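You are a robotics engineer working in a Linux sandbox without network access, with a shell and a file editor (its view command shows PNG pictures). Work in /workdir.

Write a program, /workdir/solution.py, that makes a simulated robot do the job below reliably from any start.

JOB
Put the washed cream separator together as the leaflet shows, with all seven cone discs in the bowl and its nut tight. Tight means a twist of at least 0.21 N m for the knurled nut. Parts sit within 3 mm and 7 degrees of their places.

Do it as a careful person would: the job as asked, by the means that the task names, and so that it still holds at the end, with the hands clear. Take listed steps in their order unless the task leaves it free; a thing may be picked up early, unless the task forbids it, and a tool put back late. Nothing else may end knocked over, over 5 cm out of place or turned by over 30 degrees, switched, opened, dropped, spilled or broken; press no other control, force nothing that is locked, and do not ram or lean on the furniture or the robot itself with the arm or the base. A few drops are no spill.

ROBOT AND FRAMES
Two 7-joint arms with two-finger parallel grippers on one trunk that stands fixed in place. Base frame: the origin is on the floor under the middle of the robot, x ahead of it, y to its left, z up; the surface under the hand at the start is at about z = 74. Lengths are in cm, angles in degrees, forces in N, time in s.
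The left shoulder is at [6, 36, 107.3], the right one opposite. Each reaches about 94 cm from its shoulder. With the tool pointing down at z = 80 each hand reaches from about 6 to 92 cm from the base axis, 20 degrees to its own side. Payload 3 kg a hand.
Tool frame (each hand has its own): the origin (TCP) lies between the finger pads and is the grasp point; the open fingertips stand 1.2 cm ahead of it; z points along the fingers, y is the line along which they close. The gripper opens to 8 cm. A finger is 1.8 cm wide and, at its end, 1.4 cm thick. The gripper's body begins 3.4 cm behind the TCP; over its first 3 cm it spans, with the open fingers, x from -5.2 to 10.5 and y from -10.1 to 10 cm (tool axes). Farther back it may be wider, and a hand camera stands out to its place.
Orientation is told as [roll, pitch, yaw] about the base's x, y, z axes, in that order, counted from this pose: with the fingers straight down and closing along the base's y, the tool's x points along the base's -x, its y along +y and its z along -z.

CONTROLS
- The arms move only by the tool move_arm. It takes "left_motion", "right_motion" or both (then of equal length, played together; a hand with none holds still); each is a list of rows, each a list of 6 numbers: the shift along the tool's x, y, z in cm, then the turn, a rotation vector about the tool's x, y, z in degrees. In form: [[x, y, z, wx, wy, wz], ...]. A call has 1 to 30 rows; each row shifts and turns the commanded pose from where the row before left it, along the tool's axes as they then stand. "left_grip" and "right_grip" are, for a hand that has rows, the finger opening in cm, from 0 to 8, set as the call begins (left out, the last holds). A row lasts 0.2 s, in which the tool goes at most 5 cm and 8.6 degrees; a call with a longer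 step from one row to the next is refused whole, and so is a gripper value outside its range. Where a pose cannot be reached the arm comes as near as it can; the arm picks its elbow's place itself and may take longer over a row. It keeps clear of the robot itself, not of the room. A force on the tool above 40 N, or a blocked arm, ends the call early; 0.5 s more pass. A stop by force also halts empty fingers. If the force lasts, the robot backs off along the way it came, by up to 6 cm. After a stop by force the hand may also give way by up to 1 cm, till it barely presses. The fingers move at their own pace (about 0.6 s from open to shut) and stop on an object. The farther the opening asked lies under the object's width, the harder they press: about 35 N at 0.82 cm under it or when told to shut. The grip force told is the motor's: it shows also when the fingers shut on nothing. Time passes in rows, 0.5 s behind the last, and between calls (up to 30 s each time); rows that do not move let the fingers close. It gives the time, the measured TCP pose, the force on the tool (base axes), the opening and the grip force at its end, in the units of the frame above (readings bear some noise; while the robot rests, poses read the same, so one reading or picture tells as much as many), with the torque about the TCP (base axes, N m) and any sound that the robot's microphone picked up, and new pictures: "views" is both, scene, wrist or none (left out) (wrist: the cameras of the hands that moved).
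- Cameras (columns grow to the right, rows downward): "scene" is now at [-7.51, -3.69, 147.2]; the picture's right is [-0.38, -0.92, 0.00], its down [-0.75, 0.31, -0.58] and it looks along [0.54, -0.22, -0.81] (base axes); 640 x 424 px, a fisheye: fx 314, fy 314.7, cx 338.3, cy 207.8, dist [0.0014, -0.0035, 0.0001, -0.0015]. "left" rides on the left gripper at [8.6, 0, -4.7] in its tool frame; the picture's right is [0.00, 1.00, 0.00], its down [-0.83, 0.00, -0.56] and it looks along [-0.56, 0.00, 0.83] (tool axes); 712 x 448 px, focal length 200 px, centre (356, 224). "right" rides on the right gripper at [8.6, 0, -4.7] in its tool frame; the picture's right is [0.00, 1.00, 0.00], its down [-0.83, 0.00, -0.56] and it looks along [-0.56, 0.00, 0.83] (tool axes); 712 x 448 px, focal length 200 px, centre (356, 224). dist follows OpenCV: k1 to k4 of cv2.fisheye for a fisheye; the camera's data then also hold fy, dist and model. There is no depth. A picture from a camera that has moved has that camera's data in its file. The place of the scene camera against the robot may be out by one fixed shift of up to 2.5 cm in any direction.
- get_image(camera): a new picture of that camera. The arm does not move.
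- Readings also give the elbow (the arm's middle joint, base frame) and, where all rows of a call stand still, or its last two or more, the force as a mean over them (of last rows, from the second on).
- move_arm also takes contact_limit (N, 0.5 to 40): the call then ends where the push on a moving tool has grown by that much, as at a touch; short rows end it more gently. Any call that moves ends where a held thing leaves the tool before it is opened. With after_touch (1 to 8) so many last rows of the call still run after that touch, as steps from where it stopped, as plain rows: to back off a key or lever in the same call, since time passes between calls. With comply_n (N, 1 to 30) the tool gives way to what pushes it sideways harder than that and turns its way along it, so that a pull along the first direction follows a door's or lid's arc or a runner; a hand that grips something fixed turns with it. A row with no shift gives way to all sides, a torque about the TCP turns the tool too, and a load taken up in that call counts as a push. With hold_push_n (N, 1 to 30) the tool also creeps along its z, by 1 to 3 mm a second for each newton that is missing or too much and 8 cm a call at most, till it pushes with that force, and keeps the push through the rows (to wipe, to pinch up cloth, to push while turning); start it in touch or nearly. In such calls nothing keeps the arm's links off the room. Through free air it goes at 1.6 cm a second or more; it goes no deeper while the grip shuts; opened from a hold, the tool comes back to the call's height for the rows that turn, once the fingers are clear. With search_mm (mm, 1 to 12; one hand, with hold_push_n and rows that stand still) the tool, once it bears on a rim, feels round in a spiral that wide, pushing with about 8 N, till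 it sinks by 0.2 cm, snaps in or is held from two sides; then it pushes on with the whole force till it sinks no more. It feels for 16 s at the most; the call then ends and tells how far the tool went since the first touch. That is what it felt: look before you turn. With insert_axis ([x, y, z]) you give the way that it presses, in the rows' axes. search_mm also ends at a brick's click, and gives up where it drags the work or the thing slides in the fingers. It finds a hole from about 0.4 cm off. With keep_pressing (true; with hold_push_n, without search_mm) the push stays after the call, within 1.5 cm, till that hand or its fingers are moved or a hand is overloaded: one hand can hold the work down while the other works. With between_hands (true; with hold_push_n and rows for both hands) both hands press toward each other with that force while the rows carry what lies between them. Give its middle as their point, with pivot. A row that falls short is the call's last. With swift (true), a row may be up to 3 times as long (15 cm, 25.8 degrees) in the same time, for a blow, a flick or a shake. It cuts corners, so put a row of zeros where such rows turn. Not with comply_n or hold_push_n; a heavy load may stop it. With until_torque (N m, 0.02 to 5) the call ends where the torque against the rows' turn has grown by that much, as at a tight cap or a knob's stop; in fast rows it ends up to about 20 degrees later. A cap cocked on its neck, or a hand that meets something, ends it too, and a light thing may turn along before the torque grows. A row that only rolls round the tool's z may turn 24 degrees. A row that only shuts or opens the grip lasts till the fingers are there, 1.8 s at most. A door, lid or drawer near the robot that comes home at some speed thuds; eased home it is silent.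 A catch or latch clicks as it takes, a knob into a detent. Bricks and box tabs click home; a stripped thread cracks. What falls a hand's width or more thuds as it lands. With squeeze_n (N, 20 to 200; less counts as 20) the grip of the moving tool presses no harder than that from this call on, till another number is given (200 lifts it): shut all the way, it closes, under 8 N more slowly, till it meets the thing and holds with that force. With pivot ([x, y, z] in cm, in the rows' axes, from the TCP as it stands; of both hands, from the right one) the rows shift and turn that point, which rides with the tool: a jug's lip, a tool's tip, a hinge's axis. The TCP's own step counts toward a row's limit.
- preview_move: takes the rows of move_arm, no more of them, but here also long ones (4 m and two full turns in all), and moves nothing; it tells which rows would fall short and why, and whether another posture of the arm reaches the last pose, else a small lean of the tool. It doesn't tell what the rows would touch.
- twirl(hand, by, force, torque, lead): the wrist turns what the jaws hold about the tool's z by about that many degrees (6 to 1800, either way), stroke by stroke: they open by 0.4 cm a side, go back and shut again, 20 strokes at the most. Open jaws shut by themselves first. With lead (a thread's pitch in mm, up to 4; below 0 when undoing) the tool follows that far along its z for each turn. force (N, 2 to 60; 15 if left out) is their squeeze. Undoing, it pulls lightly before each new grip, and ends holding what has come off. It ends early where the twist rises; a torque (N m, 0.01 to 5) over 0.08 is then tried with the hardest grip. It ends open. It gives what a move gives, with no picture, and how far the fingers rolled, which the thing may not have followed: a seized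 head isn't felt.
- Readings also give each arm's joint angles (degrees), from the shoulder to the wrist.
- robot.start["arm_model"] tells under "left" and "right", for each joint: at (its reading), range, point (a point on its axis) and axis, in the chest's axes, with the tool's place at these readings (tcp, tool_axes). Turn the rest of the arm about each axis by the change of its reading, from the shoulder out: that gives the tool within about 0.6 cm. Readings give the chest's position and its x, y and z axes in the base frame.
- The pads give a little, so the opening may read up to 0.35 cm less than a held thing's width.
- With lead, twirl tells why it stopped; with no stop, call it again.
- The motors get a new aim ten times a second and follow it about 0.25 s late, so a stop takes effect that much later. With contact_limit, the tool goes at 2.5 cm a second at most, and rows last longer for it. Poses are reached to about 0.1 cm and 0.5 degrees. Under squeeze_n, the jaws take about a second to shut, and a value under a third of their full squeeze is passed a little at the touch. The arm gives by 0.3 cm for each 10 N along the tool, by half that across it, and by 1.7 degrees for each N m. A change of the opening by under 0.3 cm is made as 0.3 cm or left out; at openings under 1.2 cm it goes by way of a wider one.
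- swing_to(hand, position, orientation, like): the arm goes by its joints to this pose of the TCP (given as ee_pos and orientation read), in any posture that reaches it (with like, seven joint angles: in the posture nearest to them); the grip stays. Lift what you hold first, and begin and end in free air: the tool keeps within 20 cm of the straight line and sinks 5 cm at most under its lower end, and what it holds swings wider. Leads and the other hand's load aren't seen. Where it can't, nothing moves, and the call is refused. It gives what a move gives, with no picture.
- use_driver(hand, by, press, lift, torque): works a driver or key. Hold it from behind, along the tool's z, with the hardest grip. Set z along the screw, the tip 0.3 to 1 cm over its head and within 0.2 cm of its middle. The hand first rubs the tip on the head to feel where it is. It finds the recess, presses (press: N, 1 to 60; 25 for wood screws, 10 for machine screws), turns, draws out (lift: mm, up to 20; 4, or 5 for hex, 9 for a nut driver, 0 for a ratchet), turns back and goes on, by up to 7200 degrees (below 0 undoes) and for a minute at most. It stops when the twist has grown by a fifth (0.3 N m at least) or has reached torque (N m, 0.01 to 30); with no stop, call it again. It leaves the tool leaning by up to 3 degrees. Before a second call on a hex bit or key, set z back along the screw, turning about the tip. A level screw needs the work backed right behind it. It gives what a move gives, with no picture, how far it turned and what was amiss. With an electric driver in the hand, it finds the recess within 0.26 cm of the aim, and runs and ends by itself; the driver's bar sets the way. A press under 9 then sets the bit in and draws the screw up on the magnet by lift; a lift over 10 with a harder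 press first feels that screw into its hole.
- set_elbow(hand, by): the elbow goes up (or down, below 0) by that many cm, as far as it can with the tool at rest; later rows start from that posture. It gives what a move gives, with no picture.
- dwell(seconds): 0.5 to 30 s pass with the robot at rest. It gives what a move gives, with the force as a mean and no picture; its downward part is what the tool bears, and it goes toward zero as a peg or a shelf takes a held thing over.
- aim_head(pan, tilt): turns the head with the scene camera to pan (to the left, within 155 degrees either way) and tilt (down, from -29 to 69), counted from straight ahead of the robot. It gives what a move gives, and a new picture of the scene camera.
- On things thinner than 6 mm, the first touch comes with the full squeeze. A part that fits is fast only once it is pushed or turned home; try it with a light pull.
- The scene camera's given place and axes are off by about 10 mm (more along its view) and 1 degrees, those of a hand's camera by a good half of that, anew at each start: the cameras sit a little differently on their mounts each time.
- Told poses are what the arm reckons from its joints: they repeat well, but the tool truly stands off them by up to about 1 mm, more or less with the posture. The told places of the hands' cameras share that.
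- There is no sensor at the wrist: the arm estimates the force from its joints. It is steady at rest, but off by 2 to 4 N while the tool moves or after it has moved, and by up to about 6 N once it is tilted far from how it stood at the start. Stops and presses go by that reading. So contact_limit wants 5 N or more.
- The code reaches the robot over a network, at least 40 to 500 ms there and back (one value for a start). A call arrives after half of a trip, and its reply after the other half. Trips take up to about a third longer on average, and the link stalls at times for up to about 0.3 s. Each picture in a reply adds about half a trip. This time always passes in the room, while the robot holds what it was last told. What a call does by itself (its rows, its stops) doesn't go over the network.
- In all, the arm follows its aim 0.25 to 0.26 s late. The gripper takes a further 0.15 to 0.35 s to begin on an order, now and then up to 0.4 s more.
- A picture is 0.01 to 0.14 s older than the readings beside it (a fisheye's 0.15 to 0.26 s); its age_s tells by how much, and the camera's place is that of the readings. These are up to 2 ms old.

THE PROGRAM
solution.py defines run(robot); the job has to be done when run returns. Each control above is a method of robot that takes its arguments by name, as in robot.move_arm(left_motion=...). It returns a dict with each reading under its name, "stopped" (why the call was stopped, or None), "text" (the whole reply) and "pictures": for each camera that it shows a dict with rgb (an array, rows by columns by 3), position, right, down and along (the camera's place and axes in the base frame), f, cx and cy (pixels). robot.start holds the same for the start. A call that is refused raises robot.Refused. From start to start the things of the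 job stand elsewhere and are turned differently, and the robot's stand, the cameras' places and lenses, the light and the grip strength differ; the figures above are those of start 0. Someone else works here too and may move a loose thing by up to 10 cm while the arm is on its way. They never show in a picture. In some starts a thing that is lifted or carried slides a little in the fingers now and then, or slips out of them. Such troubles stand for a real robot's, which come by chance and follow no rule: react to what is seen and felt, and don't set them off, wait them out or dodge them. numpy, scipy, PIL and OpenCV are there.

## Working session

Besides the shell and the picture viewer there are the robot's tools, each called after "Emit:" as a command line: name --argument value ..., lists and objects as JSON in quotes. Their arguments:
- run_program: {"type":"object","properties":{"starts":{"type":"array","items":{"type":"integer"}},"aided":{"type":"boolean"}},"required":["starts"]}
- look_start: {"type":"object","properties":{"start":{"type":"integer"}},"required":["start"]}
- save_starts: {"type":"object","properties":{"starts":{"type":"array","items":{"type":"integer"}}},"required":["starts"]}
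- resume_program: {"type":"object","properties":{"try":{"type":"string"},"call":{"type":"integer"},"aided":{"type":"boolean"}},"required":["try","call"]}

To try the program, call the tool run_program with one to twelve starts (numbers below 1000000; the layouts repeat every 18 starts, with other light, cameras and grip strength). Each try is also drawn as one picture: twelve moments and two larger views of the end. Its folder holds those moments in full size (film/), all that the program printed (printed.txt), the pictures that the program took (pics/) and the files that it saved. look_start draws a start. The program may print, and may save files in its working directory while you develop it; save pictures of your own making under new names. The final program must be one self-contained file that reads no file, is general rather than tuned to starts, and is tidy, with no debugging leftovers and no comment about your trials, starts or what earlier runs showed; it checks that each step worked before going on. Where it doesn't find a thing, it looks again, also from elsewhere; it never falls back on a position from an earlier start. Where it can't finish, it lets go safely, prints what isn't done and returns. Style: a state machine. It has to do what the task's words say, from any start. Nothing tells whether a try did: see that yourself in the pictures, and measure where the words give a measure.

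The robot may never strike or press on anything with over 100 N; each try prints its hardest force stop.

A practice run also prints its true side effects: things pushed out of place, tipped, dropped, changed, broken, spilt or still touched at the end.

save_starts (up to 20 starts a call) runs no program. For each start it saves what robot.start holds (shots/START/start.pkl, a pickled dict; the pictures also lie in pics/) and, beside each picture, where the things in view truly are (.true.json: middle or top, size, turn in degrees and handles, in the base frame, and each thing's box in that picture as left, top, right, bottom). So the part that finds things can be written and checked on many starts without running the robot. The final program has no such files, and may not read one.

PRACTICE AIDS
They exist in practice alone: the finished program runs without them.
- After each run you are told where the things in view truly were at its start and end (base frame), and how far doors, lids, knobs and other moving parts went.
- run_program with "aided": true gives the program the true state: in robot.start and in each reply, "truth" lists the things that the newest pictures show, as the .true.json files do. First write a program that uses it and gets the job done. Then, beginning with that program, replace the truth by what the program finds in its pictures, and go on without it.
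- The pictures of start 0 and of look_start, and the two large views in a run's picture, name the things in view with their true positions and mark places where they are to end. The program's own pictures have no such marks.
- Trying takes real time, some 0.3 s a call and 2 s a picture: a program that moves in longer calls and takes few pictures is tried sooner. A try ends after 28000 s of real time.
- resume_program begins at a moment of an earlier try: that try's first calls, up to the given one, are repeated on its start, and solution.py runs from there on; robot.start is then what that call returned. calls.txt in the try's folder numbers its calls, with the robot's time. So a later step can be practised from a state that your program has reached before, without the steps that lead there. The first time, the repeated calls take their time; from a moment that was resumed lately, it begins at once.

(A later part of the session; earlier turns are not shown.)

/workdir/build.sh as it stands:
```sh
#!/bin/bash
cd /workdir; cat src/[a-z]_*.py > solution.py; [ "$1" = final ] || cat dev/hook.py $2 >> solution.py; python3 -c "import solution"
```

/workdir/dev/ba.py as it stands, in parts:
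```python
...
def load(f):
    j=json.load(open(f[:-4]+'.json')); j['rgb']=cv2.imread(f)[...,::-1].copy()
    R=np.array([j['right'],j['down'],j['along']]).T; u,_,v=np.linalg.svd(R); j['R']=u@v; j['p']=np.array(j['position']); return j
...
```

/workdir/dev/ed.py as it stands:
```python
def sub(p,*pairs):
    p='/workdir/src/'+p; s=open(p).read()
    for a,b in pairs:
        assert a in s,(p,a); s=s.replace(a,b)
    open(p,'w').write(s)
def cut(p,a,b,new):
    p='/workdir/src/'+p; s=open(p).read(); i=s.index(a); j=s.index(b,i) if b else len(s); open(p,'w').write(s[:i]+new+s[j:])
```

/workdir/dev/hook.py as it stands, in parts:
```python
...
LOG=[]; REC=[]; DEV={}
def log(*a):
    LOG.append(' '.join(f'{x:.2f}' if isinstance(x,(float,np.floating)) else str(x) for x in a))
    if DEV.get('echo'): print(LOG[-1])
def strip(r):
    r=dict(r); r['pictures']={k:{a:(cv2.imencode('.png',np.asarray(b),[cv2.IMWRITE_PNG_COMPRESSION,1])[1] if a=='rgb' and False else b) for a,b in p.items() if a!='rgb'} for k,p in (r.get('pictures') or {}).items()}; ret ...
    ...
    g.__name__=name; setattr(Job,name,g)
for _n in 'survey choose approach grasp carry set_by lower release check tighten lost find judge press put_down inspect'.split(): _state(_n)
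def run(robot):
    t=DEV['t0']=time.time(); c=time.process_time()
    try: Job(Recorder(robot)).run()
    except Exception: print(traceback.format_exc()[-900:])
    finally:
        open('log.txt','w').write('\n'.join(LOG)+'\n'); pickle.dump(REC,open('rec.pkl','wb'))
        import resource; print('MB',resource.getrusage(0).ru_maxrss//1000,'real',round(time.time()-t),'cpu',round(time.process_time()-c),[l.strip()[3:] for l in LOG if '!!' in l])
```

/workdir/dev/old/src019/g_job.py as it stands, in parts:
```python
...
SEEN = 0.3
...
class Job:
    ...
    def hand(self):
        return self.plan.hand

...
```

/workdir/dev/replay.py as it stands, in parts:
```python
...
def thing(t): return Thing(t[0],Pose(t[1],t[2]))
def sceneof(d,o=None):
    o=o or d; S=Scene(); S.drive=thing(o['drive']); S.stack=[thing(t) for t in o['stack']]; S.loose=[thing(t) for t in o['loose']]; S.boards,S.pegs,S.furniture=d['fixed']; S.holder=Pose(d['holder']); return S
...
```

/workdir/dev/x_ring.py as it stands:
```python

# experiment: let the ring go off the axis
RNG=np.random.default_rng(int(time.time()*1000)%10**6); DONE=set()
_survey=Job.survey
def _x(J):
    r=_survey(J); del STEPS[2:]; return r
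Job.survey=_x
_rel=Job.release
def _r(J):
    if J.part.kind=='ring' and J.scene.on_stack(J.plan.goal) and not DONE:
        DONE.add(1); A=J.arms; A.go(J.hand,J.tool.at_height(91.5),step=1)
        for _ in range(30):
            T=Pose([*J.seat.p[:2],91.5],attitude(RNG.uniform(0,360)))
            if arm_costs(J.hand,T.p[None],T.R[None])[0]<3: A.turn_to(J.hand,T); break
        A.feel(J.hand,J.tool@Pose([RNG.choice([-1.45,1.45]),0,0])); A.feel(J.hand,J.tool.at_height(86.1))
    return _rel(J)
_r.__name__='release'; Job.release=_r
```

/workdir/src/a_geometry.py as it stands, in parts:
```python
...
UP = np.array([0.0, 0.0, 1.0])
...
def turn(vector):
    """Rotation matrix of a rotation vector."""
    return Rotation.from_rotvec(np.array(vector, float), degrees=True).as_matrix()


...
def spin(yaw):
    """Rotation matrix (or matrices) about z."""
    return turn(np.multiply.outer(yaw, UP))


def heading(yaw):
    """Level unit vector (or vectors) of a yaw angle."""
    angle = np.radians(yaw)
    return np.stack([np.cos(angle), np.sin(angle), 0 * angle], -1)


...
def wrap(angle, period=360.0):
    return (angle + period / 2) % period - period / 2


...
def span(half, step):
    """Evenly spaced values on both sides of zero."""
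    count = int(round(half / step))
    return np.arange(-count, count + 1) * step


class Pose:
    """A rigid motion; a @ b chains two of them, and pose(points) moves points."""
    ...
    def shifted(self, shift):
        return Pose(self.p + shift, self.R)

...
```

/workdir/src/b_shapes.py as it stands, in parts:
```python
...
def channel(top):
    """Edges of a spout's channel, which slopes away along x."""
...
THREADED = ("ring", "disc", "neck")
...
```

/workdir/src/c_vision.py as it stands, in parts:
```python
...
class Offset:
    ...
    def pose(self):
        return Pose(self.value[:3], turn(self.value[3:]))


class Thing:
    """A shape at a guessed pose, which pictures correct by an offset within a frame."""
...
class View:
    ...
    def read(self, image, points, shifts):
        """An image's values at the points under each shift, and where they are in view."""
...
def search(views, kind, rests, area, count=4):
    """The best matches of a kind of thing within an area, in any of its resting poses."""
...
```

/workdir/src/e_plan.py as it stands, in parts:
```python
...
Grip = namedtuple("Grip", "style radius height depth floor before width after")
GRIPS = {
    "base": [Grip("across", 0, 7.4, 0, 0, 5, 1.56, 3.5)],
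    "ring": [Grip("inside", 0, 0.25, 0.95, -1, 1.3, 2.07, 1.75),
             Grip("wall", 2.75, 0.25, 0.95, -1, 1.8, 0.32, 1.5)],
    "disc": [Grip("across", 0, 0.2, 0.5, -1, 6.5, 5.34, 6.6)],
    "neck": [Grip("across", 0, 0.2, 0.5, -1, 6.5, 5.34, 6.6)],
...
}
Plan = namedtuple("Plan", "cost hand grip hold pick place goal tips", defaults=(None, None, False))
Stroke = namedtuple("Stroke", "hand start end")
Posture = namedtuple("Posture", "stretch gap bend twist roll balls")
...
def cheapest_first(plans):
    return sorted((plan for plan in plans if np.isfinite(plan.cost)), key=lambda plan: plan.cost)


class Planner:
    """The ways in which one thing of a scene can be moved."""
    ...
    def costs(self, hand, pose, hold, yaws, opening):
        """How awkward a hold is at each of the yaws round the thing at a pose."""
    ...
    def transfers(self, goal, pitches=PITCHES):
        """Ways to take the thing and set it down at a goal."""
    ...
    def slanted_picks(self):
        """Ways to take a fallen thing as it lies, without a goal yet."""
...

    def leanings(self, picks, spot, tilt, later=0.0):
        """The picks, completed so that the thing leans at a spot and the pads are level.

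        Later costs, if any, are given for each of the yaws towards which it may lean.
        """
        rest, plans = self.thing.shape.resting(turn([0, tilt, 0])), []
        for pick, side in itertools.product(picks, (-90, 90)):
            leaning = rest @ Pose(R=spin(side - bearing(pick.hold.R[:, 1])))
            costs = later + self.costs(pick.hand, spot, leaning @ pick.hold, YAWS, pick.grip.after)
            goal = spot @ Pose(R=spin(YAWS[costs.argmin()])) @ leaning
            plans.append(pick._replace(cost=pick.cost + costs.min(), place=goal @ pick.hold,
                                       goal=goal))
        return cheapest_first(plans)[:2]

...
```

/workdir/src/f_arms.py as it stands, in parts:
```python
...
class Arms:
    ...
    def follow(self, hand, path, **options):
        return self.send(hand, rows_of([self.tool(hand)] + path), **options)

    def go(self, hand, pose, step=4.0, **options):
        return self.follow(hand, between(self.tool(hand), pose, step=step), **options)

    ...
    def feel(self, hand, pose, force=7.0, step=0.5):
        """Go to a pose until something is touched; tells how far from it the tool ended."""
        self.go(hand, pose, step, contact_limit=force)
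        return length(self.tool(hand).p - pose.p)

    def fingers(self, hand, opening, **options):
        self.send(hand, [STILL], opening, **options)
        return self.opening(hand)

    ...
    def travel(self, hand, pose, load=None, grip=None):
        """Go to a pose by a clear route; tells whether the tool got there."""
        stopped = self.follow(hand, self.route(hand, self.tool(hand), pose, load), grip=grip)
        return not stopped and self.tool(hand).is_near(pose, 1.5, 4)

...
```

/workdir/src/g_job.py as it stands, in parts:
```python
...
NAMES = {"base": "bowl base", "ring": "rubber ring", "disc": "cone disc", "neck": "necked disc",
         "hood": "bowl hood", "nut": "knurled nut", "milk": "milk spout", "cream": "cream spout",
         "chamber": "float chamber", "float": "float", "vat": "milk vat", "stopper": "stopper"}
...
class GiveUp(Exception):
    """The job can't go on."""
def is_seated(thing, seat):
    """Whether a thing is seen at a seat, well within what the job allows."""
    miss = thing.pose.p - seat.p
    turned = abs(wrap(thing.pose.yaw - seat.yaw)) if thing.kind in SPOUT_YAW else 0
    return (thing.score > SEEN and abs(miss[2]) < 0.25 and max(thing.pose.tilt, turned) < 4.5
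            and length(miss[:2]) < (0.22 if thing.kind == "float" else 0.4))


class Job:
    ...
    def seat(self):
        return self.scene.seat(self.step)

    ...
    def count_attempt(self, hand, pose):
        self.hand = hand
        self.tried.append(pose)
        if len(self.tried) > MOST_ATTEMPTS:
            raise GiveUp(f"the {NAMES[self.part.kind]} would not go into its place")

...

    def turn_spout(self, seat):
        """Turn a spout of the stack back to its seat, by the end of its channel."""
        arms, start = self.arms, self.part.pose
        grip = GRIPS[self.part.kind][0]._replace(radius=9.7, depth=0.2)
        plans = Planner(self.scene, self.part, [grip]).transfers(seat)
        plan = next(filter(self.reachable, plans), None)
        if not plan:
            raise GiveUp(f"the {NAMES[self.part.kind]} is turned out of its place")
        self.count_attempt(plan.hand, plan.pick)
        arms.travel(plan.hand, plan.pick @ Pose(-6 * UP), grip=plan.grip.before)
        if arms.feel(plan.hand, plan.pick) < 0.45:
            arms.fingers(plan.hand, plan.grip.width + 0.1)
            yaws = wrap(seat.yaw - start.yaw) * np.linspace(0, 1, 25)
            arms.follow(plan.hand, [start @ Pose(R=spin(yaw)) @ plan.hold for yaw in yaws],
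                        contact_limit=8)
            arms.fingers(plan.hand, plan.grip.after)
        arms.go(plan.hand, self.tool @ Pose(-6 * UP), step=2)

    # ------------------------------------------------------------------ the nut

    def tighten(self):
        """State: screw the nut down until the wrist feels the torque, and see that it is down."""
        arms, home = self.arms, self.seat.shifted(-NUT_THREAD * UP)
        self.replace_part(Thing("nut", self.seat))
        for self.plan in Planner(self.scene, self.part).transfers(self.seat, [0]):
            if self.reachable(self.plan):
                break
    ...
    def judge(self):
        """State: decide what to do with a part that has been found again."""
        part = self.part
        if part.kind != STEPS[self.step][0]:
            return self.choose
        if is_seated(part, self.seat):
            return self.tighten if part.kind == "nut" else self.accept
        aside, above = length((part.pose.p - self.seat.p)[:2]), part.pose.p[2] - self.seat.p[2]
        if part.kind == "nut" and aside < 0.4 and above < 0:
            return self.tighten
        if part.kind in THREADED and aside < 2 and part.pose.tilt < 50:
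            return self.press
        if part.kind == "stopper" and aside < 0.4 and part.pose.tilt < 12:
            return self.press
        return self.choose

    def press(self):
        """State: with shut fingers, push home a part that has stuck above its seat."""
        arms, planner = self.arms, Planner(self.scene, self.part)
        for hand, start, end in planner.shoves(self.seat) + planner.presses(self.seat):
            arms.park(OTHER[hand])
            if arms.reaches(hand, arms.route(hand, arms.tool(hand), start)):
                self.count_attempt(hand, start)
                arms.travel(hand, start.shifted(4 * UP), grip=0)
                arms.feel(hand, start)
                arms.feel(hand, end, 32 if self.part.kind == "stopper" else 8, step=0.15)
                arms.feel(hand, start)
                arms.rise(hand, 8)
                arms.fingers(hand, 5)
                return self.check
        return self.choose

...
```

```bash
cd /workdir && grep -h "refit_seated ring" runs/0{23,26,30,35}_*/log.txt | cut -c1-120 | sort -k5 -n | head -60; cat dev/crop.py dev/rec.py
```

```text
  #100 refit_seated ring score 0.15 d [ 0.    0.01 -0.12] rot [ 0.4 -1.1 -0. ] 
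  #124 refit_seated ring score 0.15 d [0.01 0.   0.57] rot [ 1.   1.1 -0. ] 
  #94 refit_seated ring score 0.15 d [-0.01  0.01 -0.11] rot [-0.4 -1.5  0. ] 
  #160 refit_seated ring score 0.16 d [ 0.02  0.02 -0.1 ] rot [0.4 0.1 0. ] 
  #190 refit_seated ring score 0.16 d [ 0.01  0.01 -0.32] rot [2.3 2.3 0. ] 
  #130 refit_seated ring score 0.17 d [ 0.02  0.02 -0.08] rot [ 1.1 -0.5  0. ] 
  #154 refit_seated ring score 0.17 d [ 0.03 -0.02  0.38] rot [ 0.1  0.1 -0. ] 
  #184 refit_seated ring score 0.17 d [ 0.01 -0.01 -0.08] rot [-0.6  0.2 -0. ] 
  #214 refit_seated ring score 0.17 d [ 0.05 -0.01  0.61] rot [ 0.2  0.9 -0. ] 
  #157 refit_seated ring score 0.18 d [ 0.02  0.01 -0.12] rot [1.1 0.3 0. ] 
  #220 refit_seated ring score 0.18 d [ 0.02  0.02 -0.09] rot [ 0.6 -0.3  0. ] 
  #97 refit_seated ring score 0.18 d [ 0.01  0.02 -0.12] rot [-0.4 -0.7 -0. ] 
  #127 refit_seated ring score 0.20 d [0.02 0.   0.48] rot [ 1.8 -0.9  0. ] 
  #187 refit_seated ring score 0.20 d [ 0.01 -0.01 -0.46] rot [2.6 2.6 0. ] 
  #217 refit_seated ring score 0.24 d [0.02 0.02 0.16] rot [-1.8 -2.6 -0. ] 
  #65 refit_seated ring score 0.61 d [ 0.03  0.01 -0.09] rot [-0.7 -1.9  0. ] 
  #65 refit_seated ring score 0.62 d [0.02 0.01 0.02] rot [-0.  -0.3  0. ] 
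  #244 refit_seated ring score 0.63 d [-0.03  0.   -0.05] rot [-0.4 -1.4 -0. ] 
  #68 refit_seated ring score 0.64 d [-0.01 -0.   -0.12] rot [ 0.2 -0.9 -0. ] 
  #93 refit_seated ring score 0.65 d [-0.01  0.01 -0.06] rot [-1.2  0.3  0. ] 
  #94 refit_seated ring score 0.65 d [ 0.03 -0.    0.08] rot [-0.5  0.5 -0. ] 
  #96 refit_seated ring score 0.65 d [-0.04 -0.04 -0.08] rot [-0.1 -0.5  0. ] 
  #94 refit_seated ring score 0.66 d [0.   0.02 0.07] rot [ 0.  0. -0.] 
  #95 refit_seated ring score 0.67 d [-0.03 -0.03 -0.1 ] rot [-1.   0.5 -0. ] 
  #63 refit_seated ring score 0.68 d [-0.02  0.    0.04] rot [-0.2 -0.9  0. ] 
  #77 refit_seated ring score 0.69 d [-0.   -0.02 -0.04] rot [-0.1  0.7 -0. ] 
  #78 refit_seated ring score 0.69 d [0.01 0.01 0.02] rot [ 0.3 -0.   0. ] 
  #94 refit_seated ring score 0.69 d [-0.03 -0.02 -0.05] rot [-1.1 -1.2  0. ] 
  #103 refit_seated ring score 0.70 d [-0.03 -0.03 -0.03] rot [-0.6 -0.1  0. ] 
  #108 refit_seated ring score 0.70 d [ 0.01  0.03 -0.01] rot [-0.8 -0.3 -0. ] 
  #120 refit_seated ring score 0.70 d [-0.03 -0.02 -0.01] rot [ 0. -1.  0.] 
  #65 refit_seated ring score 0.70 d [-0.04 -0.03  0.08] rot [ 0.3 -1.   0. ] 
  #87 refit_seated ring score 0.70 d [ 0.02  0.03 -0.02] rot [-0.5 -0.1 -0. ] 
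  #64 refit_seated ring score 0.71 d [-0.   -0.03  0.16] rot [0.3 0.4 0. ] 
  #64 refit_seated ring score 0.71 d [-0.02 -0.02  0.01] rot [ 0.2 -0.2  0. ] 
  #65 refit_seated ring score 0.71 d [-0.03 -0.04 -0.08] rot [-1.   0.3  0. ] 
  #82 refit_seated ring score 0.71 d [-0.    0.02 -0.01] rot [-0.1 -0.3  0. ] 
  #94 refit_seated ring score 0.71 d [ 0.01 -0.01  0.08] rot [ 0.   0.5 -0. ] 
  #94 refit_seated ring score 0.71 d [-0.03 -0.02 -0.01] rot [ 0.5 -1.7  0. ] 
  #95 refit_seated ring score 0.71 d [ 0.   -0.01  0.11] rot [0.5 0.5 0. ] 
  #77 refit_seated ring score 0.72 d [-0.   -0.01  0.04] rot [ 0.2 -0.2  0. ] 
  #92 refit_seated ring score 0.72 d [-0.    0.   -0.02] rot [-0.6 -0.8  0. ] 
  #94 refit_seated ring score 0.72 d [ 0.   -0.02  0.06] rot [0.5 0.4 0. ] 
  #122 refit_seated ring score 0.73 d [-0.03 -0.03  0.02] rot [-0.4 -0.2  0. ] 
  #69 refit_seated ring score 0.73 d [ 0.    0.01 -0.02] rot [-1.8  0.9  0. ] 
  #76 refit_seated ring score 0.73 d [-0.03 -0.03 -0.02] rot [-0.4 -1.2  0. ] 
  #79 refit_seated ring score 0.73 d [ 0.   -0.01  0.06] rot [0.2 0.4 0. ] 
  #79 refit_seated ring score 0.73 d [-0.02 -0.02  0.08] rot [ 0.3 -0.1 -0. ] 
  #82 refit_seated ring score 0.73 d [0.01 0.02 0.02] rot [-1.1 -0.4 -0. ] 
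  #76 refit_seated ring score 0.74 d [-0.    0.01 -0.02] rot [-0.1 -0.4  0. ] 
  #130 refit_seated ring score 0.75 d [-0.01  0.02 -0.01] rot [-0.8 -0.7  0. ] 
  #153 refit_seated ring score 0.75 d [0.01 0.03 0.02] rot [-0.8 -0.   0. ] 
  #100 refit_seated ring score 0.77 d [-0.01 -0.02  0.09] rot [ 0.2 -0.1  0. ] 
# crop.py run:call[,call..] ... : middle parts of hand pictures
exec(open('/workdir/dev/replay.py').read()); ims=[]; wide='-w' in sys.argv
for a in sys.argv[1:]:
    if a[0]=='-': continue
    n,cs=a.split(':'); R=loadrun(n)
    for i in map(int,cs.split(',')):
        while isinstance(R[i][2],str) or not R[i][2]['pictures']: i-=1
        for h,p in withrgb(R[i][2])['pictures'].items():
            im=p['rgb'][::-1,::-1]; ims.append(label((im if wide else im[20:320,206:506]).copy(),f'{n[4:]} {i}'))
sheet(ims,min(len(ims),2 if wide else 5))
import sys; exec(open('/workdir/dev/use.py').read())
R=pickle.load(open(f'/workdir/runs/{sys.argv[1]}/rec.pkl','rb'))
a,b=(int(x) for x in sys.argv[2:4]) if len(sys.argv)>3 else (0,len(R))
for i,(n,k,r) in list(enumerate(R))[a:b]:
    if isinstance(r,str): print(i,n,r[:100]); continue
    if n in('preview_move','get_image'): print(i,n,k.get('camera',''),'' if n=='get_image' else 'every row' in r['text']); continue
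    for h in HANDS:
        if h+'_motion' in k or k.get('hand')==h:
            t=Pose(r[h+'_ee_pos'],Rotation.from_euler('xyz',r[h+'_orientation'],degrees=True).as_matrix()@FINGERS_DOWN)
            po=posture(h,t.p[None],t.R[None])
            print(i,h[0],'t%.0f'%r['t'],len(k.get(h+'_motion',[])),t.p,toolstr(t),'w',r[h+'_gripper_width'],'F',np.round(r[h+'_ft_force']),*(['J',np.round(r[h+'_joint angles']),'roll %.0f'%po[2][0]] if '-j' in sys.argv else []),{a:b for a,b in k.items() if 'motion' not in a and a!='insert_axis'} or '',(r['stopped'] or '')[-30:])
```

```bash
cd /workdir && export OMP_NUM_THREADS=1; python3 dev/rec.py 036_start0 111 120; python3 dev/rec.py 036_start12 93 102; python3 dev/rec.py 036_start9 95 104;  python3 dev/crop.py 036_start0:89,92,111,122,125 036_start9:74,77,95,107,110; python3 - <<'E'
import glob,re,collections
import numpy as np
S=collections.defaultdict(list)
for f in glob.glob('runs/0[23][0356]_*/log.txt'):
    if f[5:8] not in('023','026','030','035'): continue
    L=open(f).read().split('\n')
    for i,l in enumerate(L):
        m=re.search(r'refit_seated (\w+) score ([\d.]+)',l)
        if m and i+1<len(L) and not ('refit_seated '+m[1] in L[i+1] and m[1]!='nut') and 'check -> find' not in L[i+1]: S[m[1]].append(float(m[2]))
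for k,v in S.items(): print(k,len(v),np.sort(v)[:8],np.median(v))
E
```

```text
111 get_image right 
112 preview_move  True
113 r t230 10 [ 64.15 -13.02  86.28] 76/24 w 0.0 F [-1.  1. -0.] {'right_grip': 0.0} 
114 r t233 9 [ 64.16 -12.92  82.25] 76/24 w 0.0 F [-1.  0.  0.] {'contact_limit': 7.0} 
115 r t236 13 [ 64.9  -11.56  82.35] 75/24 w 0.0 F [-0. -2.  3.] {'contact_limit': 8} , as far along as the tool got
116 r t238 4 [ 64.08 -12.98  82.08] 76/24 w 0.0 F [-0.  0.  0.] {'contact_limit': 7.0} 
117 r t239 5 [ 64.07 -12.98  90.12] 76/24 w 0.0 F [0. 0. 0.]  
118 r t241 1 [ 64.07 -12.96  90.12] 76/24 w 4.99 F [-0.  0.  0.] {'right_grip': 5.0} 
119 get_image right 
93 get_image right 
94 preview_move  True
95 r t206 14 [ 66.52 -19.79  86.29] 151/24 w 0.0 F [-1. -1.  1.] {'right_grip': 0.0} 
96 r t208 9 [ 66.56 -19.73  82.27] 151/24 w 0.0 F [-0. -2.  1.] {'contact_limit': 7.0} 
97 r t211 14 [ 65.51 -19.35  82.23] 151/24 w 0.42 F [ 0. -2.  1.] {'contact_limit': 8} d pose is now the measured one
98 r t213 3 [ 66.44 -19.79  82.2 ] 151/24 w 0.0 F [-0. -1.  1.] {'contact_limit': 7.0} 
99 r t214 5 [ 66.44 -19.76  90.25] 151/24 w 0.0 F [ 0. -2. -1.]  
100 r t216 1 [ 66.44 -19.75  90.24] 151/24 w 5.0 F [ 0. -2. -1.] {'right_grip': 5.0} 
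101 get_image right 
95 get_image right 
96 r t205 15 [ 32.03 -46.   107.98] 0/0 w 7.96 F [ 1. -0. -1.]  
97 preview_move  True
98 l t210 17 [ 60.07 -16.56  86.22] -4/24 w 0.0 F [-1. -1.  1.] {'left_grip': 0.0} 
99 l t213 8 [ 60.08 -16.54  82.31] -4/24 w 0.0 F [0. 1. 1.] {'contact_limit': 7.0} 
100 l t216 12 [ 61.   -16.66  82.21] -4/24 w 0.0 F [-3.  0. -2.] {'contact_limit': 8} , as far along as the tool got
101 l t217 2 [ 60.17 -16.6   82.37] -4/24 w 0.0 F [-0. -1. -0.] {'contact_limit': 7.0} 
102 l t218 5 [ 60.13 -16.56  90.36] -4/24 w 0.0 F [-0. -0. -0.]  
103 l t220 1 [ 60.13 -16.57  90.32] -4/24 w 5.03 F [-0.  0. -1.] {'left_grip': 5.0} 
base 38 [0.41 0.46 0.47 0.47 0.47 0.48 0.48 0.49] 0.53
ring 38 [0.61 0.62 0.63 0.64 0.65 0.65 0.65 0.66] 0.71
disc 265 [0.38 0.41 0.41 0.41 0.42 0.42 0.43 0.43] 0.51
neck 37 [0.48 0.49 0.49 0.49 0.49 0.5  0.51 0.51] 0.54
hood 37 [0.51 0.53 0.57 0.58 0.58 0.58 0.58 0.59] 0.6
nut 74 [0.45 0.49 0.5  0.51 0.52 0.52 0.52 0.53] 0.57
milk 37 [0.51 0.52 0.52 0.53 0.54 0.54 0.54 0.54] 0.56
cream 37 [0.45 0.54 0.55 0.56 0.57 0.57 0.58 0.58] 0.6
chamber 36 [0.47 0.58 0.6  0.6  0.6  0.61 0.61 0.63] 0.67
float 35 [0.61 0.62 0.63 0.64 0.64 0.64 0.65 0.65] 0.68
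vat 35 [0.44 0.48 0.49 0.52 0.53 0.54 0.54 0.54] 0.58
stopper 34 [0.49 0.5  0.5  0.55 0.56 0.57 0.59 0.59] 0.61
```

View /workdir/pics/m.png

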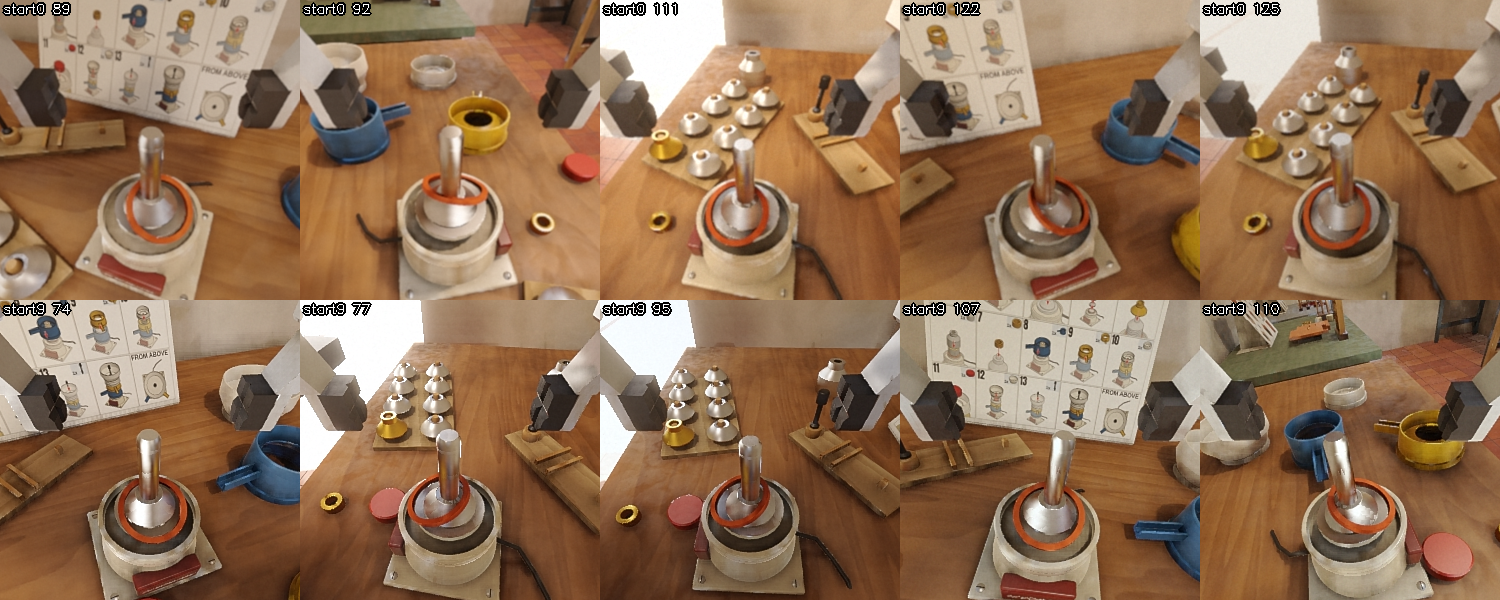

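```bash
cd /workdir; grep -rn '"ring": \[' dev/old/*/e_plan.py | cut -c1-200; ls dev dev/old dev/snaps | tr '\n' ' '; cat dev/ed.py dev/dump.py dev/use.py
```

```text
dev/old/src019/e_plan.py:24:    "ring": [Grip("inside", 0, 0.25, 0.95, -1, 1.3, 2.07, 1.75)],
dev/old/src021/e_plan.py:25:    "ring": [Grip("inside", 0, 0.25, 0.95, -1, 1.3, 2.07, 1.75),
dev/old/src023/e_plan.py:25:    "ring": [Grip("inside", 0, 0.25, 0.95, -1, 1.3, 2.07, 1.75),
dev/old/src026/e_plan.py:27:    "ring": [Grip("inside", 0, 0.25, 0.95, -1, 1.3, 2.07, 1.75),
dev/old/src028/e_plan.py:27:    "ring": [Grip("inside", 0, 0.25, 0.95, -1, 1.3, 2.07, 1.75),
dev/old/src030/e_plan.py:27:    "ring": [Grip("inside", 0, 0.25, 0.95, -1, 1.3, 2.07, 1.75),
dev/old/src035/e_plan.py:27:    "ring": [Grip("inside", 0, 0.25, 0.95, -1, 1.3, 2.07, 1.75),
dev: arm_data.py ba.py cal_truth.py crop.py drops.py dump.py ed.py finds fit0.py fits grab.py grab2.py hook.py lib0.py mont.py mounts.pkl odd.py old rec.py replay.py rerun.py s1.pkl scene0.pkl scene1.pkl scene10.pkl scene11.pkl scene12.pkl scene13.pkl scene14.pkl scene15.pkl scene16.pkl scene17.pkl scene2.pkl scene3.pkl scene4.pkl scene5.pkl scene6.pkl scene7.pkl scene8.pkl scene9.pkl snaps stop t1.py t2.py t3.py t4.py t_fall.py t_plan.py t_scene.py t_search.py t_stop.py tour.py tour_bowl.py tw.py unused.py use.py vis0.py x_drop.py x_fall.py x_flat.py x_float.py x_float2.py x_float3.py x_hit.py x_nut.py x_ring.py x_stop.py  dev/old: src019 src021 src023 src026 src028 src030 src035  dev/snaps: 030_start82.pkl 030_start83.pkl 030_start84.pkl 030_start85.pkl 030_start86.pkl 030_start87.pkl 030_start88.pkl 030_start89.pkl 030_start90.pkl 030_start91.pkl def sub(p,*pairs):
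    p='/workdir/src/'+p; s=open(p).read()
    for a,b in pairs:
        assert a in s,(p,a); s=s.replace(a,b)
    open(p,'w').write(s)
def cut(p,a,b,new):
    p='/workdir/src/'+p; s=open(p).read(); i=s.index(a); j=s.index(b,i) if b else len(s); open(p,'w').write(s[:i]+new+s[j:])
# replay runs with the present source, saving the scene at every picture
exec(open('/workdir/dev/replay.py').read()); os.makedirs('/workdir/dev/snaps',exist_ok=True)
T=lambda t:(t.kind,t.pose.p.copy(),t.pose.R.copy())
_view=Arms.view
def view(s,hand,reply=None):
    v=_view(s,hand,reply); S=s.scene
    if S.holder is not None and J.part: OUT.append(dict(i=s.robot.i,hand=hand,v=v,drive=T(S.drive),stack=[T(t) for t in S.stack],loose=[T(t) for t in S.loose],part=T(J.part),holding=J.holding,hold=(J.hold.p,J.hold.R) if J.hold else None,tool=(s.tool(hand).p,s.tool(hand).R)))
    for o in OUT[:-4]:
        if 'v' in o: o['drift']=o.pop('v').drift.value
    return v
Arms.view=view
for n in sys.argv[1:]:
    R=loadrun(n); OUT=[]; J=Job(Fake(R))
    try: J.run()
    except End as e: print('END',e)
    for o in OUT:
        if 'v' in o: o['drift']=o.pop('v').drift.value
    S=J.scene
    pickle.dump(dict(views=OUT,mounts={h:m.value for h,m in J.arms.mounts.items()},fixed=(S.boards,S.pegs,S.furniture),holder=S.holder.p,stack=[T(t) for t in S.stack],loose=[T(t) for t in S.loose],drive=T(S.drive)),open(f'/workdir/dev/snaps/{n}.pkl','wb'))
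    print(n,J.arms.robot.i,len(R),flush=True)
import glob,json,pickle,sys,time,os
exec(''.join(open(f).read() for f in sorted(glob.glob('/workdir/src/[a-z]_*.py'))))
np.set_printoptions(precision=2,suppress=True,linewidth=200)
def loadpic(f):
    j=json.load(open(f[:-4]+'.json')); j['rgb']=cv2.imread(f)[...,::-1].copy(); return j
def loadview(f,m,w=8):
    p=loadpic(f); v=View(p,m,w); v.raw=p['rgb']; v.name=f; return v
KN={'bowl base':'base','rubber ring':'ring','cone disc':'disc','necked disc':'neck','bowl hood':'hood','milk spout':'milk','cream spout':'cream','float chamber':'chamber','float':'float','milk vat':'vat','vat stopper':'stopper','knurled nut':'nut','bowl nut':'nut'}
def truth(n):
    out=[]
    for t in json.load(open(f'/workdir/shots/{n%18}/pics/000_scene.true.json'))['things']:
        p=np.r_[t['centre'][:2],t['foot_top_z'][0]]
        if 'spout' in t['name']: p-=2.5*heading(t['yaw'])
        out.append(Thing(KN[t['name']],Pose(p,spin(t['yaw'])),(.1,.1,.02,.1,.1,1)))
    return out
def overlay(v,things,centre,rad,size=360,rot=True):
    u=v.project(np.array(centre)); h=rad*v.focal/v.pose.local(np.array(centre))[2]; s=size/(2*h)
    A=np.array([[-s,0,size/2+s*u[0]],[0,-s,size/2+s*u[1]]]); raw=getattr(v,'raw',None)
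    raw=(v.rgb.clip(0,255).astype(np.uint8) if raw is None else raw)
    im=cv2.warpAffine(raw,A,(size,size),flags=cv2.INTER_CUBIC)
    for t in things:
        P,_=v.edges(t.shape,t.pose); P=P[v.sees(P,[o for o in things if o is not t])]
        for q in v.project(P)@A[:,:2].T+A[:,2]:
            if 0<=q[0]<size-1 and 0<=q[1]<size-1: im[int(q[1]):int(q[1])+2,int(q[0]):int(q[0])+2]=(0,255,0)
    return im
def full(v,things=(),s=1):
    raw=getattr(v,'raw',None); im=(v.rgb.clip(0,255).astype(np.uint8) if raw is None else raw).copy()
    im[cv2.morphologyEx(v.free,cv2.MORPH_GRADIENT,np.ones((2,2),np.uint8))>0]=(0,255,255)
    im=cv2.resize(im,None,fx=s,fy=s,interpolation=cv2.INTER_CUBIC if s>=1 else cv2.INTER_AREA)
    for t in things:
        P,_=v.edges(t.shape,t.pose); P=P[v.sees(P,[o for o in things if o is not t])]
        for q in (v.project(P)+.5)*s: im[int(q[1]),int(q[0])]=(0,255,0)
    return im[::-1,::-1].copy()
def label(im,t):
    im=np.ascontiguousarray(im); cv2.putText(im,str(t),(3,13),0,.45,(0,0,0),3); cv2.putText(im,str(t),(3,13),0,.45,(255,255,255),1); return im
def sheet(ims,c,f='/workdir/pics/m.png'):
    ims=list(ims)
    while len(ims)%c: ims.append(0*ims[0])
    cv2.imwrite(f,np.vstack([np.hstack(ims[i:i+c]) for i in range(0,len(ims),c)])[...,::-1])
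def section(v,xy,rmax,z0,z1,res=.02,s=None):
    d=unit(np.r_[np.array(xy)-v.pose.p[:2],0]); s=np.array([d[1],-d[0],0]) if s is None else s
    r=np.arange(-rmax,rmax,res); z=np.arange(z1,z0,-res)
    P=np.r_[xy,0]+r[None,:,None]*s+z[:,None,None]*UP
    im=cv2.remap(v.raw,v.project(P).astype(np.float32),None,cv2.INTER_CUBIC)
    for a in range(-int(rmax),int(rmax)+1):
        for b in range(1,int(z1-z0)+1): cv2.circle(im,(int((a+rmax)/res),int((z1-z0-b)/res)),1,(0,255,0),-1)
    return im
def M1(h):
    m=Offset([.8]*6); m.value=np.array({'right':[.564,-.345,-.823,.062,-.297,.453],'left':[-.015,-.384,.156,.411,.064,-.016]}[h]); return m
def survey(n):
    M=pickle.load(open('/workdir/dev/mounts.pkl','rb')); V=[]
    for h in HANDS:
        m=Offset([.8]*6); m.value=M[n,h]; V+=[loadview(f,m) for f in sorted(glob.glob(f'/workdir/runs/01[34]_start{n}/pics/*{h}.png'))]
    return V
def ortho(V,z=74,res=.3):
    xs=np.arange(125,15,-res); ys=np.arange(90,-95,-res); P=lattice(xs,ys,[z]); best=np.zeros(len(P)); im=np.zeros((len(P),3),np.uint8)
    for v in V:
        w=v.sees(P)/length(P-v.pose.p); k=w>best; best[k]=w[k]; im[k]=sample(v.rgb,v.project(P[k]))
    im=im.reshape(len(xs),len(ys),3)
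    for x in range(20,125,20):
        for y in range(-80,90,20): cv2.circle(im,(int((90-y)/res),int((125-x)/res)),3 if (x,y)==(60,0) else 1,(0,255,0),-1)
    return im
def loadscene(n):
    d=pickle.load(open(f'/workdir/dev/scene{n%18}.pkl','rb')); S=Scene(); T=[Thing(k,Pose(p,R)) for k,p,R in d['things']]
    S.drive,S.loose=T[0],T[1:]; S.boards,S.pegs,S.furniture=([[*c[:7],-np.inf,c[-1]] for c in d[k]] for k in ('boards','pegs','furniture')); return S
def toolstr(t):
    u=Pose(R=t.R@FINGERS_DOWN); return f'{u.yaw:.0f}/{u.tilt:.0f}'
def fits(pat='*'):
    for f in sorted(glob.glob(f'/workdir/dev/fits/{pat}.pkl')): yield from pickle.load(open(f,'rb'))
def unpack(d):
    V=[]
    for p,m,dr,o in d['views']:
        M=Offset([1]*6); M.value=m; p=dict(p,rgb=cv2.imread(p['file'])[...,::-1].copy()); v=View(p,M,o); v.raw=p['rgb']; v.drift.value=dr; v.update(); V.append(v)
    T=lambda t:Thing(t[0],Pose(t[1],t[2]))
    return V,T(d['thing']),Pose(*d['tool']),[T(t) for t in d['others']],T(d['found'])
def finds(pat='*'):
    for f in sorted(glob.glob(f'/workdir/dev/finds/{pat}.pkl')): yield from pickle.load(open(f,'rb'))
def unpack2(d):
    V=[]
    for p,m,dr,o in d['views']:
        M=Offset([1]*6); M.value=m; p=dict(p,rgb=cv2.imread(p['file'])[...,::-1].copy()); v=View(p,M,o); v.raw=p['rgb']; v.drift.value=dr; v.update(); V.append(v)
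    T=lambda t:Thing(t[0],Pose(t[1],t[2])); S=Scene(); S.drive=T(d['drive']); S.loose=[T(t) for t in d['loose']]; S.stack=[T(t) for t in d['stack']]; S.boards,S.pegs,S.furniture=d['fixed']; S.holder=Pose(d['holder'])
    return V,S
```

```bash
cd /workdir && mkdir -p dev/old/src036 && cp src/*.py dev/old/src036/ && diff -r dev/old/src035 src
```

```text
diff -r dev/old/src035/e_plan.py src/e_plan.py
43a44
> Stroke = namedtuple("Stroke", "hand start end")
325,326c326,327
<     def presses(self):
<         """Hands and poses that put the shut fingertips on the thing, where it stands highest."""
---
>     def presses(self, seat):
>         """Strokes by which the shut fingertips press the thing down, where it stands highest."""
333c334,350
<         options, ways = lattice(range(0, 360, 15), [0, 12, 24, 36]), []
---
>         depth = pose.p[2] - seat.p[2] + 1.3
>         return [Stroke(hand, tool.shifted(0.7 * UP), tool.shifted(-depth * UP))
>                 for hand, tool in self.fingertips_at(sides, np.arange(0, 360, 15), 0)]
> 
>     def shoves(self, seat):
>         """Strokes by which the shut fingertips shove a ring that hangs aside back to the axis."""
>         aside = (self.thing.middle - seat.p) * [1, 1, 0]
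>         if self.kind != "ring" or length(aside) < 0.6:
>             return []
>         sides = [(seat.p + self.thing.shape.radius * outward + 0.15 * UP, outward)
>                  for outward in heading(bearing(aside) + span(10, 10))]
>         return [Stroke(hand, tool.shifted(aside + 0.7 * unit(aside)), tool)
>                 for hand, tool in self.fingertips_at(sides, np.array([0, 180]), 0.9)]
> 
>     def fingertips_at(self, sides, yaws, setback):
>         """Hands and poses that put the shut fingertips at a point, or a little outward of it."""
>         (yaws, leans), ways = lattice(yaws, [0, 12, 24, 36]).T, []
335,337c352,355
<             R = attitude(options[:, 0], options[:, 1:] * unit(np.cross(UP, outward)))
<             p = point - 1.2 * R[:, :, 2]
<             costs = pose_costs(hand, p, R, 0, self.around, 10) + (options[:, 1] / 8) ** 2
---
>             tilts = np.outer(leans, unit(np.cross(UP, outward)))
>             R = attitude(bearing(outward) + yaws, tilts)
>             p = point - 1.2 * R[:, :, 2] + setback * turn(tilts) @ outward
>             costs = pose_costs(hand, p, R, 0, self.around, 10) + (leans / 8) ** 2
diff -r dev/old/src035/g_job.py src/g_job.py
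542,544c542,544
<         """State: with shut fingers, press down a part that has stuck above its seat."""
<         arms, stopper = self.arms, self.part.kind == "stopper"
<         for hand, pose in Planner(self.scene, self.part).presses():
---
>         """State: with shut fingers, push home a part that has stuck above its seat."""
>         arms, planner = self.arms, Planner(self.scene, self.part)
>         for hand, start, end in planner.shoves(self.seat) + planner.presses(self.seat):
546,552c546,553
<             if arms.reaches(hand, arms.route(hand, arms.tool(hand), pose)):
<                 self.count_attempt(hand, pose)
<                 depth = self.part.pose.p[2] - self.seat.p[2] + 1.3
<                 arms.travel(hand, pose.shifted(5 * UP), grip=0)
<                 arms.feel(hand, pose.shifted(0.7 * UP))
<                 arms.feel(hand, pose.shifted(-depth * UP), 32 if stopper else 8, step=0.15)
<                 arms.rise(hand, 8, grip=5)
---
>             if arms.reaches(hand, arms.route(hand, arms.tool(hand), start)):
>                 self.count_attempt(hand, start)
>                 arms.travel(hand, start.shifted(4 * UP), grip=0)
>                 arms.feel(hand, start)
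>                 arms.feel(hand, end, 32 if self.part.kind == "stopper" else 8, step=0.15)
>                 arms.feel(hand, start)
>                 arms.rise(hand, 8)
>                 arms.fingers(hand, 5)
```

```bash
cd /workdir && export OMP_NUM_THREADS=1; cp dev/old/src035/{e_plan,g_job}.py src/ && python3 - <<'E'
exec(open('dev/ed.py').read())
sub('e_plan.py',('''}
Plan = namedtuple(''','''}
RING_PINCH = Grip("across", 0, 0.25, 0.65, -1, 7.3, 5.4, 7.3)
Plan = namedtuple('''),
('''    def leanings(self''','''    def shifts(self, goal):
        """Ways to take a tilted thing as it lies and shift it to a goal without turning it."""
        plans = []
        for pick in self.slanted_picks():
            cost = self.costs(pick.hand, goal, pick.hold, span(5, 5), pick.grip.after).max()
            plans.append(pick._replace(cost=pick.cost + cost, place=goal @ pick.hold, goal=goal))
        return cheapest_first(plans)

    def leanings(self'''))
cut('g_job.py','    def turn_spout(','    # ------------------------------------------------------------------ the nut','''    def turn_spout(self, seat):
        """Turn a spout of the stack back to its seat, by the end of its channel."""
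        start = self.part.pose
        grip = GRIPS[self.part.kind][0]._replace(radius=9.7, depth=0.2, width=1.9)
        plans = Planner(self.scene, self.part, [grip]).transfers(seat)
        yaws = wrap(seat.yaw - start.yaw) * np.linspace(0, 1, 25)
        if not self.guide(plans, [start @ Pose(R=spin(yaw)) for yaw in yaws]):
            raise GiveUp(f"the {NAMES[self.part.kind]} is turned out of its place")

    def guide(self, plans, poses):
        """Lead the part through poses in a loose grip; tells whether any plan was in reach."""
        arms, plan = self.arms, next(filter(self.reachable, plans), None)
        if not plan:
            return False
        self.count_attempt(plan.hand, plan.pick)
        arms.travel(plan.hand, plan.pick @ Pose(-6 * UP), grip=plan.grip.before)
        if arms.feel(plan.hand, plan.pick) < 0.45:
            arms.fingers(plan.hand, plan.grip.width)
            arms.follow(plan.hand, [pose @ plan.hold for pose in poses], contact_limit=8)
            arms.fingers(plan.hand, plan.grip.after)
        arms.go(plan.hand, self.tool @ Pose(-6 * UP), step=2)
        return True

''')
sub('g_job.py',('''        if part.kind in THREADED and aside < 2 and part.pose.tilt < 50:
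            return self.press
''','''        if part.kind in THREADED and aside < 2 and part.pose.tilt < 50:
            return self.recentre if part.kind == "ring" and aside > 0.5 else self.press
'''),
('''    def press(self):''','''    def recentre(self):
        """State: lift a ring that hangs askew on the base's cone, and let it drop on the axis."""
        lifted = self.part.pose.shifted(1.1 * UP)
        inward = (self.seat.p - self.part.middle) * [1, 1, 0]
        poses = [lifted.shifted(share * inward) for share in np.linspace(0, 1, 8)]
        plans = Planner(self.scene, self.part, [RING_PINCH]).shifts(poses[-1])
        return self.check if self.guide(plans, poses) else self.press

    def press(self):'''),
('''    return (thing.score > SEEN and abs(miss[2])''','''    sure = 1.6 * SEEN if thing.kind == "ring" else SEEN
    return (thing.score > sure and abs(miss[2])'''))
E
cat > dev/t_ring.py <<'E'
exec(open('/workdir/dev/replay.py').read())
rng=np.random.default_rng(0)
for n in sorted(glob.glob('/workdir/dev/snaps/*.pkl')):
    d=pickle.load(open(n,'rb')); o=[o for o in d['views'] if o['part'][0]=='ring'][-1]; S=sceneof(d,o); out=[]
    for yaw in range(0,360,30):
        S.loose=[t for t in S.loose if t.kind!='ring']; seat=S.seat(1)
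        R=turn(25*heading(yaw+90)); mid=seat.p+1.25*heading(yaw)+1.0*UP
        t=Thing('ring',Pose(mid-.25*R[:,2],R)); S.loose.append(t)
        t0=time.time(); P=Planner(S,t,[RING_PINCH]).shifts(t.pose.shifted(1.1*UP-1.25*heading(yaw)))
        out.append('%s%2.0f/%2.0f'%(P[0].hand[0],P[0].cost,180-P[0].pick.tilt) if P else '  --  ')
    print(n[-6:-4],S.drive.pose.p[:2].round(),*out,'%.1f'%(time.time()-t0))
E
python3 dev/t_ring.py
```

```text
82 [51. -7.] r 0/49 r 0/45 r 0/45 r 0/65 r 0/37 r 0/67 r 0/51 r 0/51 r 0/51 r 0/63 r 0/37 r 0/65 1.5
83 [66.  3.] l 4/48 l 3/49 l 0/41 l 2/48 r 1/37 r 1/37 l 3/48 l 2/37 l 0/37 r 2/37 r 1/37 r 3/48 1.4
84 [ 61. -17.] r 0/37 r 0/37 r 0/41 r 0/53 r 0/55 r 0/51 r 1/48 r 2/48 r 0/48 r 0/51 r 0/45 r 0/45 1.3
85 [ 51. -17.] r 0/49 r 0/49 r 0/57 r 0/61 r 0/51 r 0/67 r 0/51 r 0/51 r 0/59 r 0/59 r 0/37 r 0/69 1.4
86 [ 56. -12.] r 0/41 r 0/37 r 0/45 r 0/61 r 0/51 r 0/55 r 0/48 r 1/48 r 0/51 r 0/63 r 0/37 r 0/61 1.4
87 [ 51. -17.] r 0/49 r 0/49 r 0/57 r 0/61 r 0/51 r 0/67 r 0/51 r 0/51 r 0/59 r 0/59 r 0/37 r 0/69 1.6
88 [56. -7.] r 0/37 r 0/37 r 0/37 r 0/57 r 0/37 r 0/55 r 0/48 l 1/51 l 0/45 r 0/55 r 0/37 r 0/57 1.7
89 [56. -7.] r 0/37 r 0/37 r 0/37 r 0/57 r 0/37 r 0/55 r 0/48 l 1/51 l 0/45 r 0/55 r 0/37 r 0/57 1.8
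90 [66. -7.] r 5/48 l 5/51 l 2/37 r 1/37 r 0/37 r 2/48 r 3/48 l 1/37 r 2/49 r 1/48 r 0/41 r 3/51 1.4
91 [56. -2.] r 0/37 l 0/45 l 0/51 r 0/45 r 0/37 r 0/51 r 1/48 l 1/51 l 0/41 l 0/37 r 0/51 r 0/53 1.8
```

```bash
cd /workdir && export OMP_NUM_THREADS=1; python3 - <<'E'
exec(open('dev/ed.py').read())
sub('e_plan.py',('''            plans.append(pick._replace(cost=pick.cost + cost, place''','''            cost += pick.cost - pick.pick.tilt / 10
            plans.append(pick._replace(cost=cost, place'''))
s=open('dev/hook.py').read()
s=s.replace("judge press put_down","judge press recentre put_down").replace("[l.strip()[3:] for l in LOG if '!!' in l])","' '.join(l.split()[1]+'>'+l.split()[3]+l.split()[4] for l in LOG if '!!' in l and 'find -> judge' not in l)[:420])")
open('dev/hook.py','w').write(s)
E
./build.sh dev dev/x_ring.py
```

```text
(no output)
```

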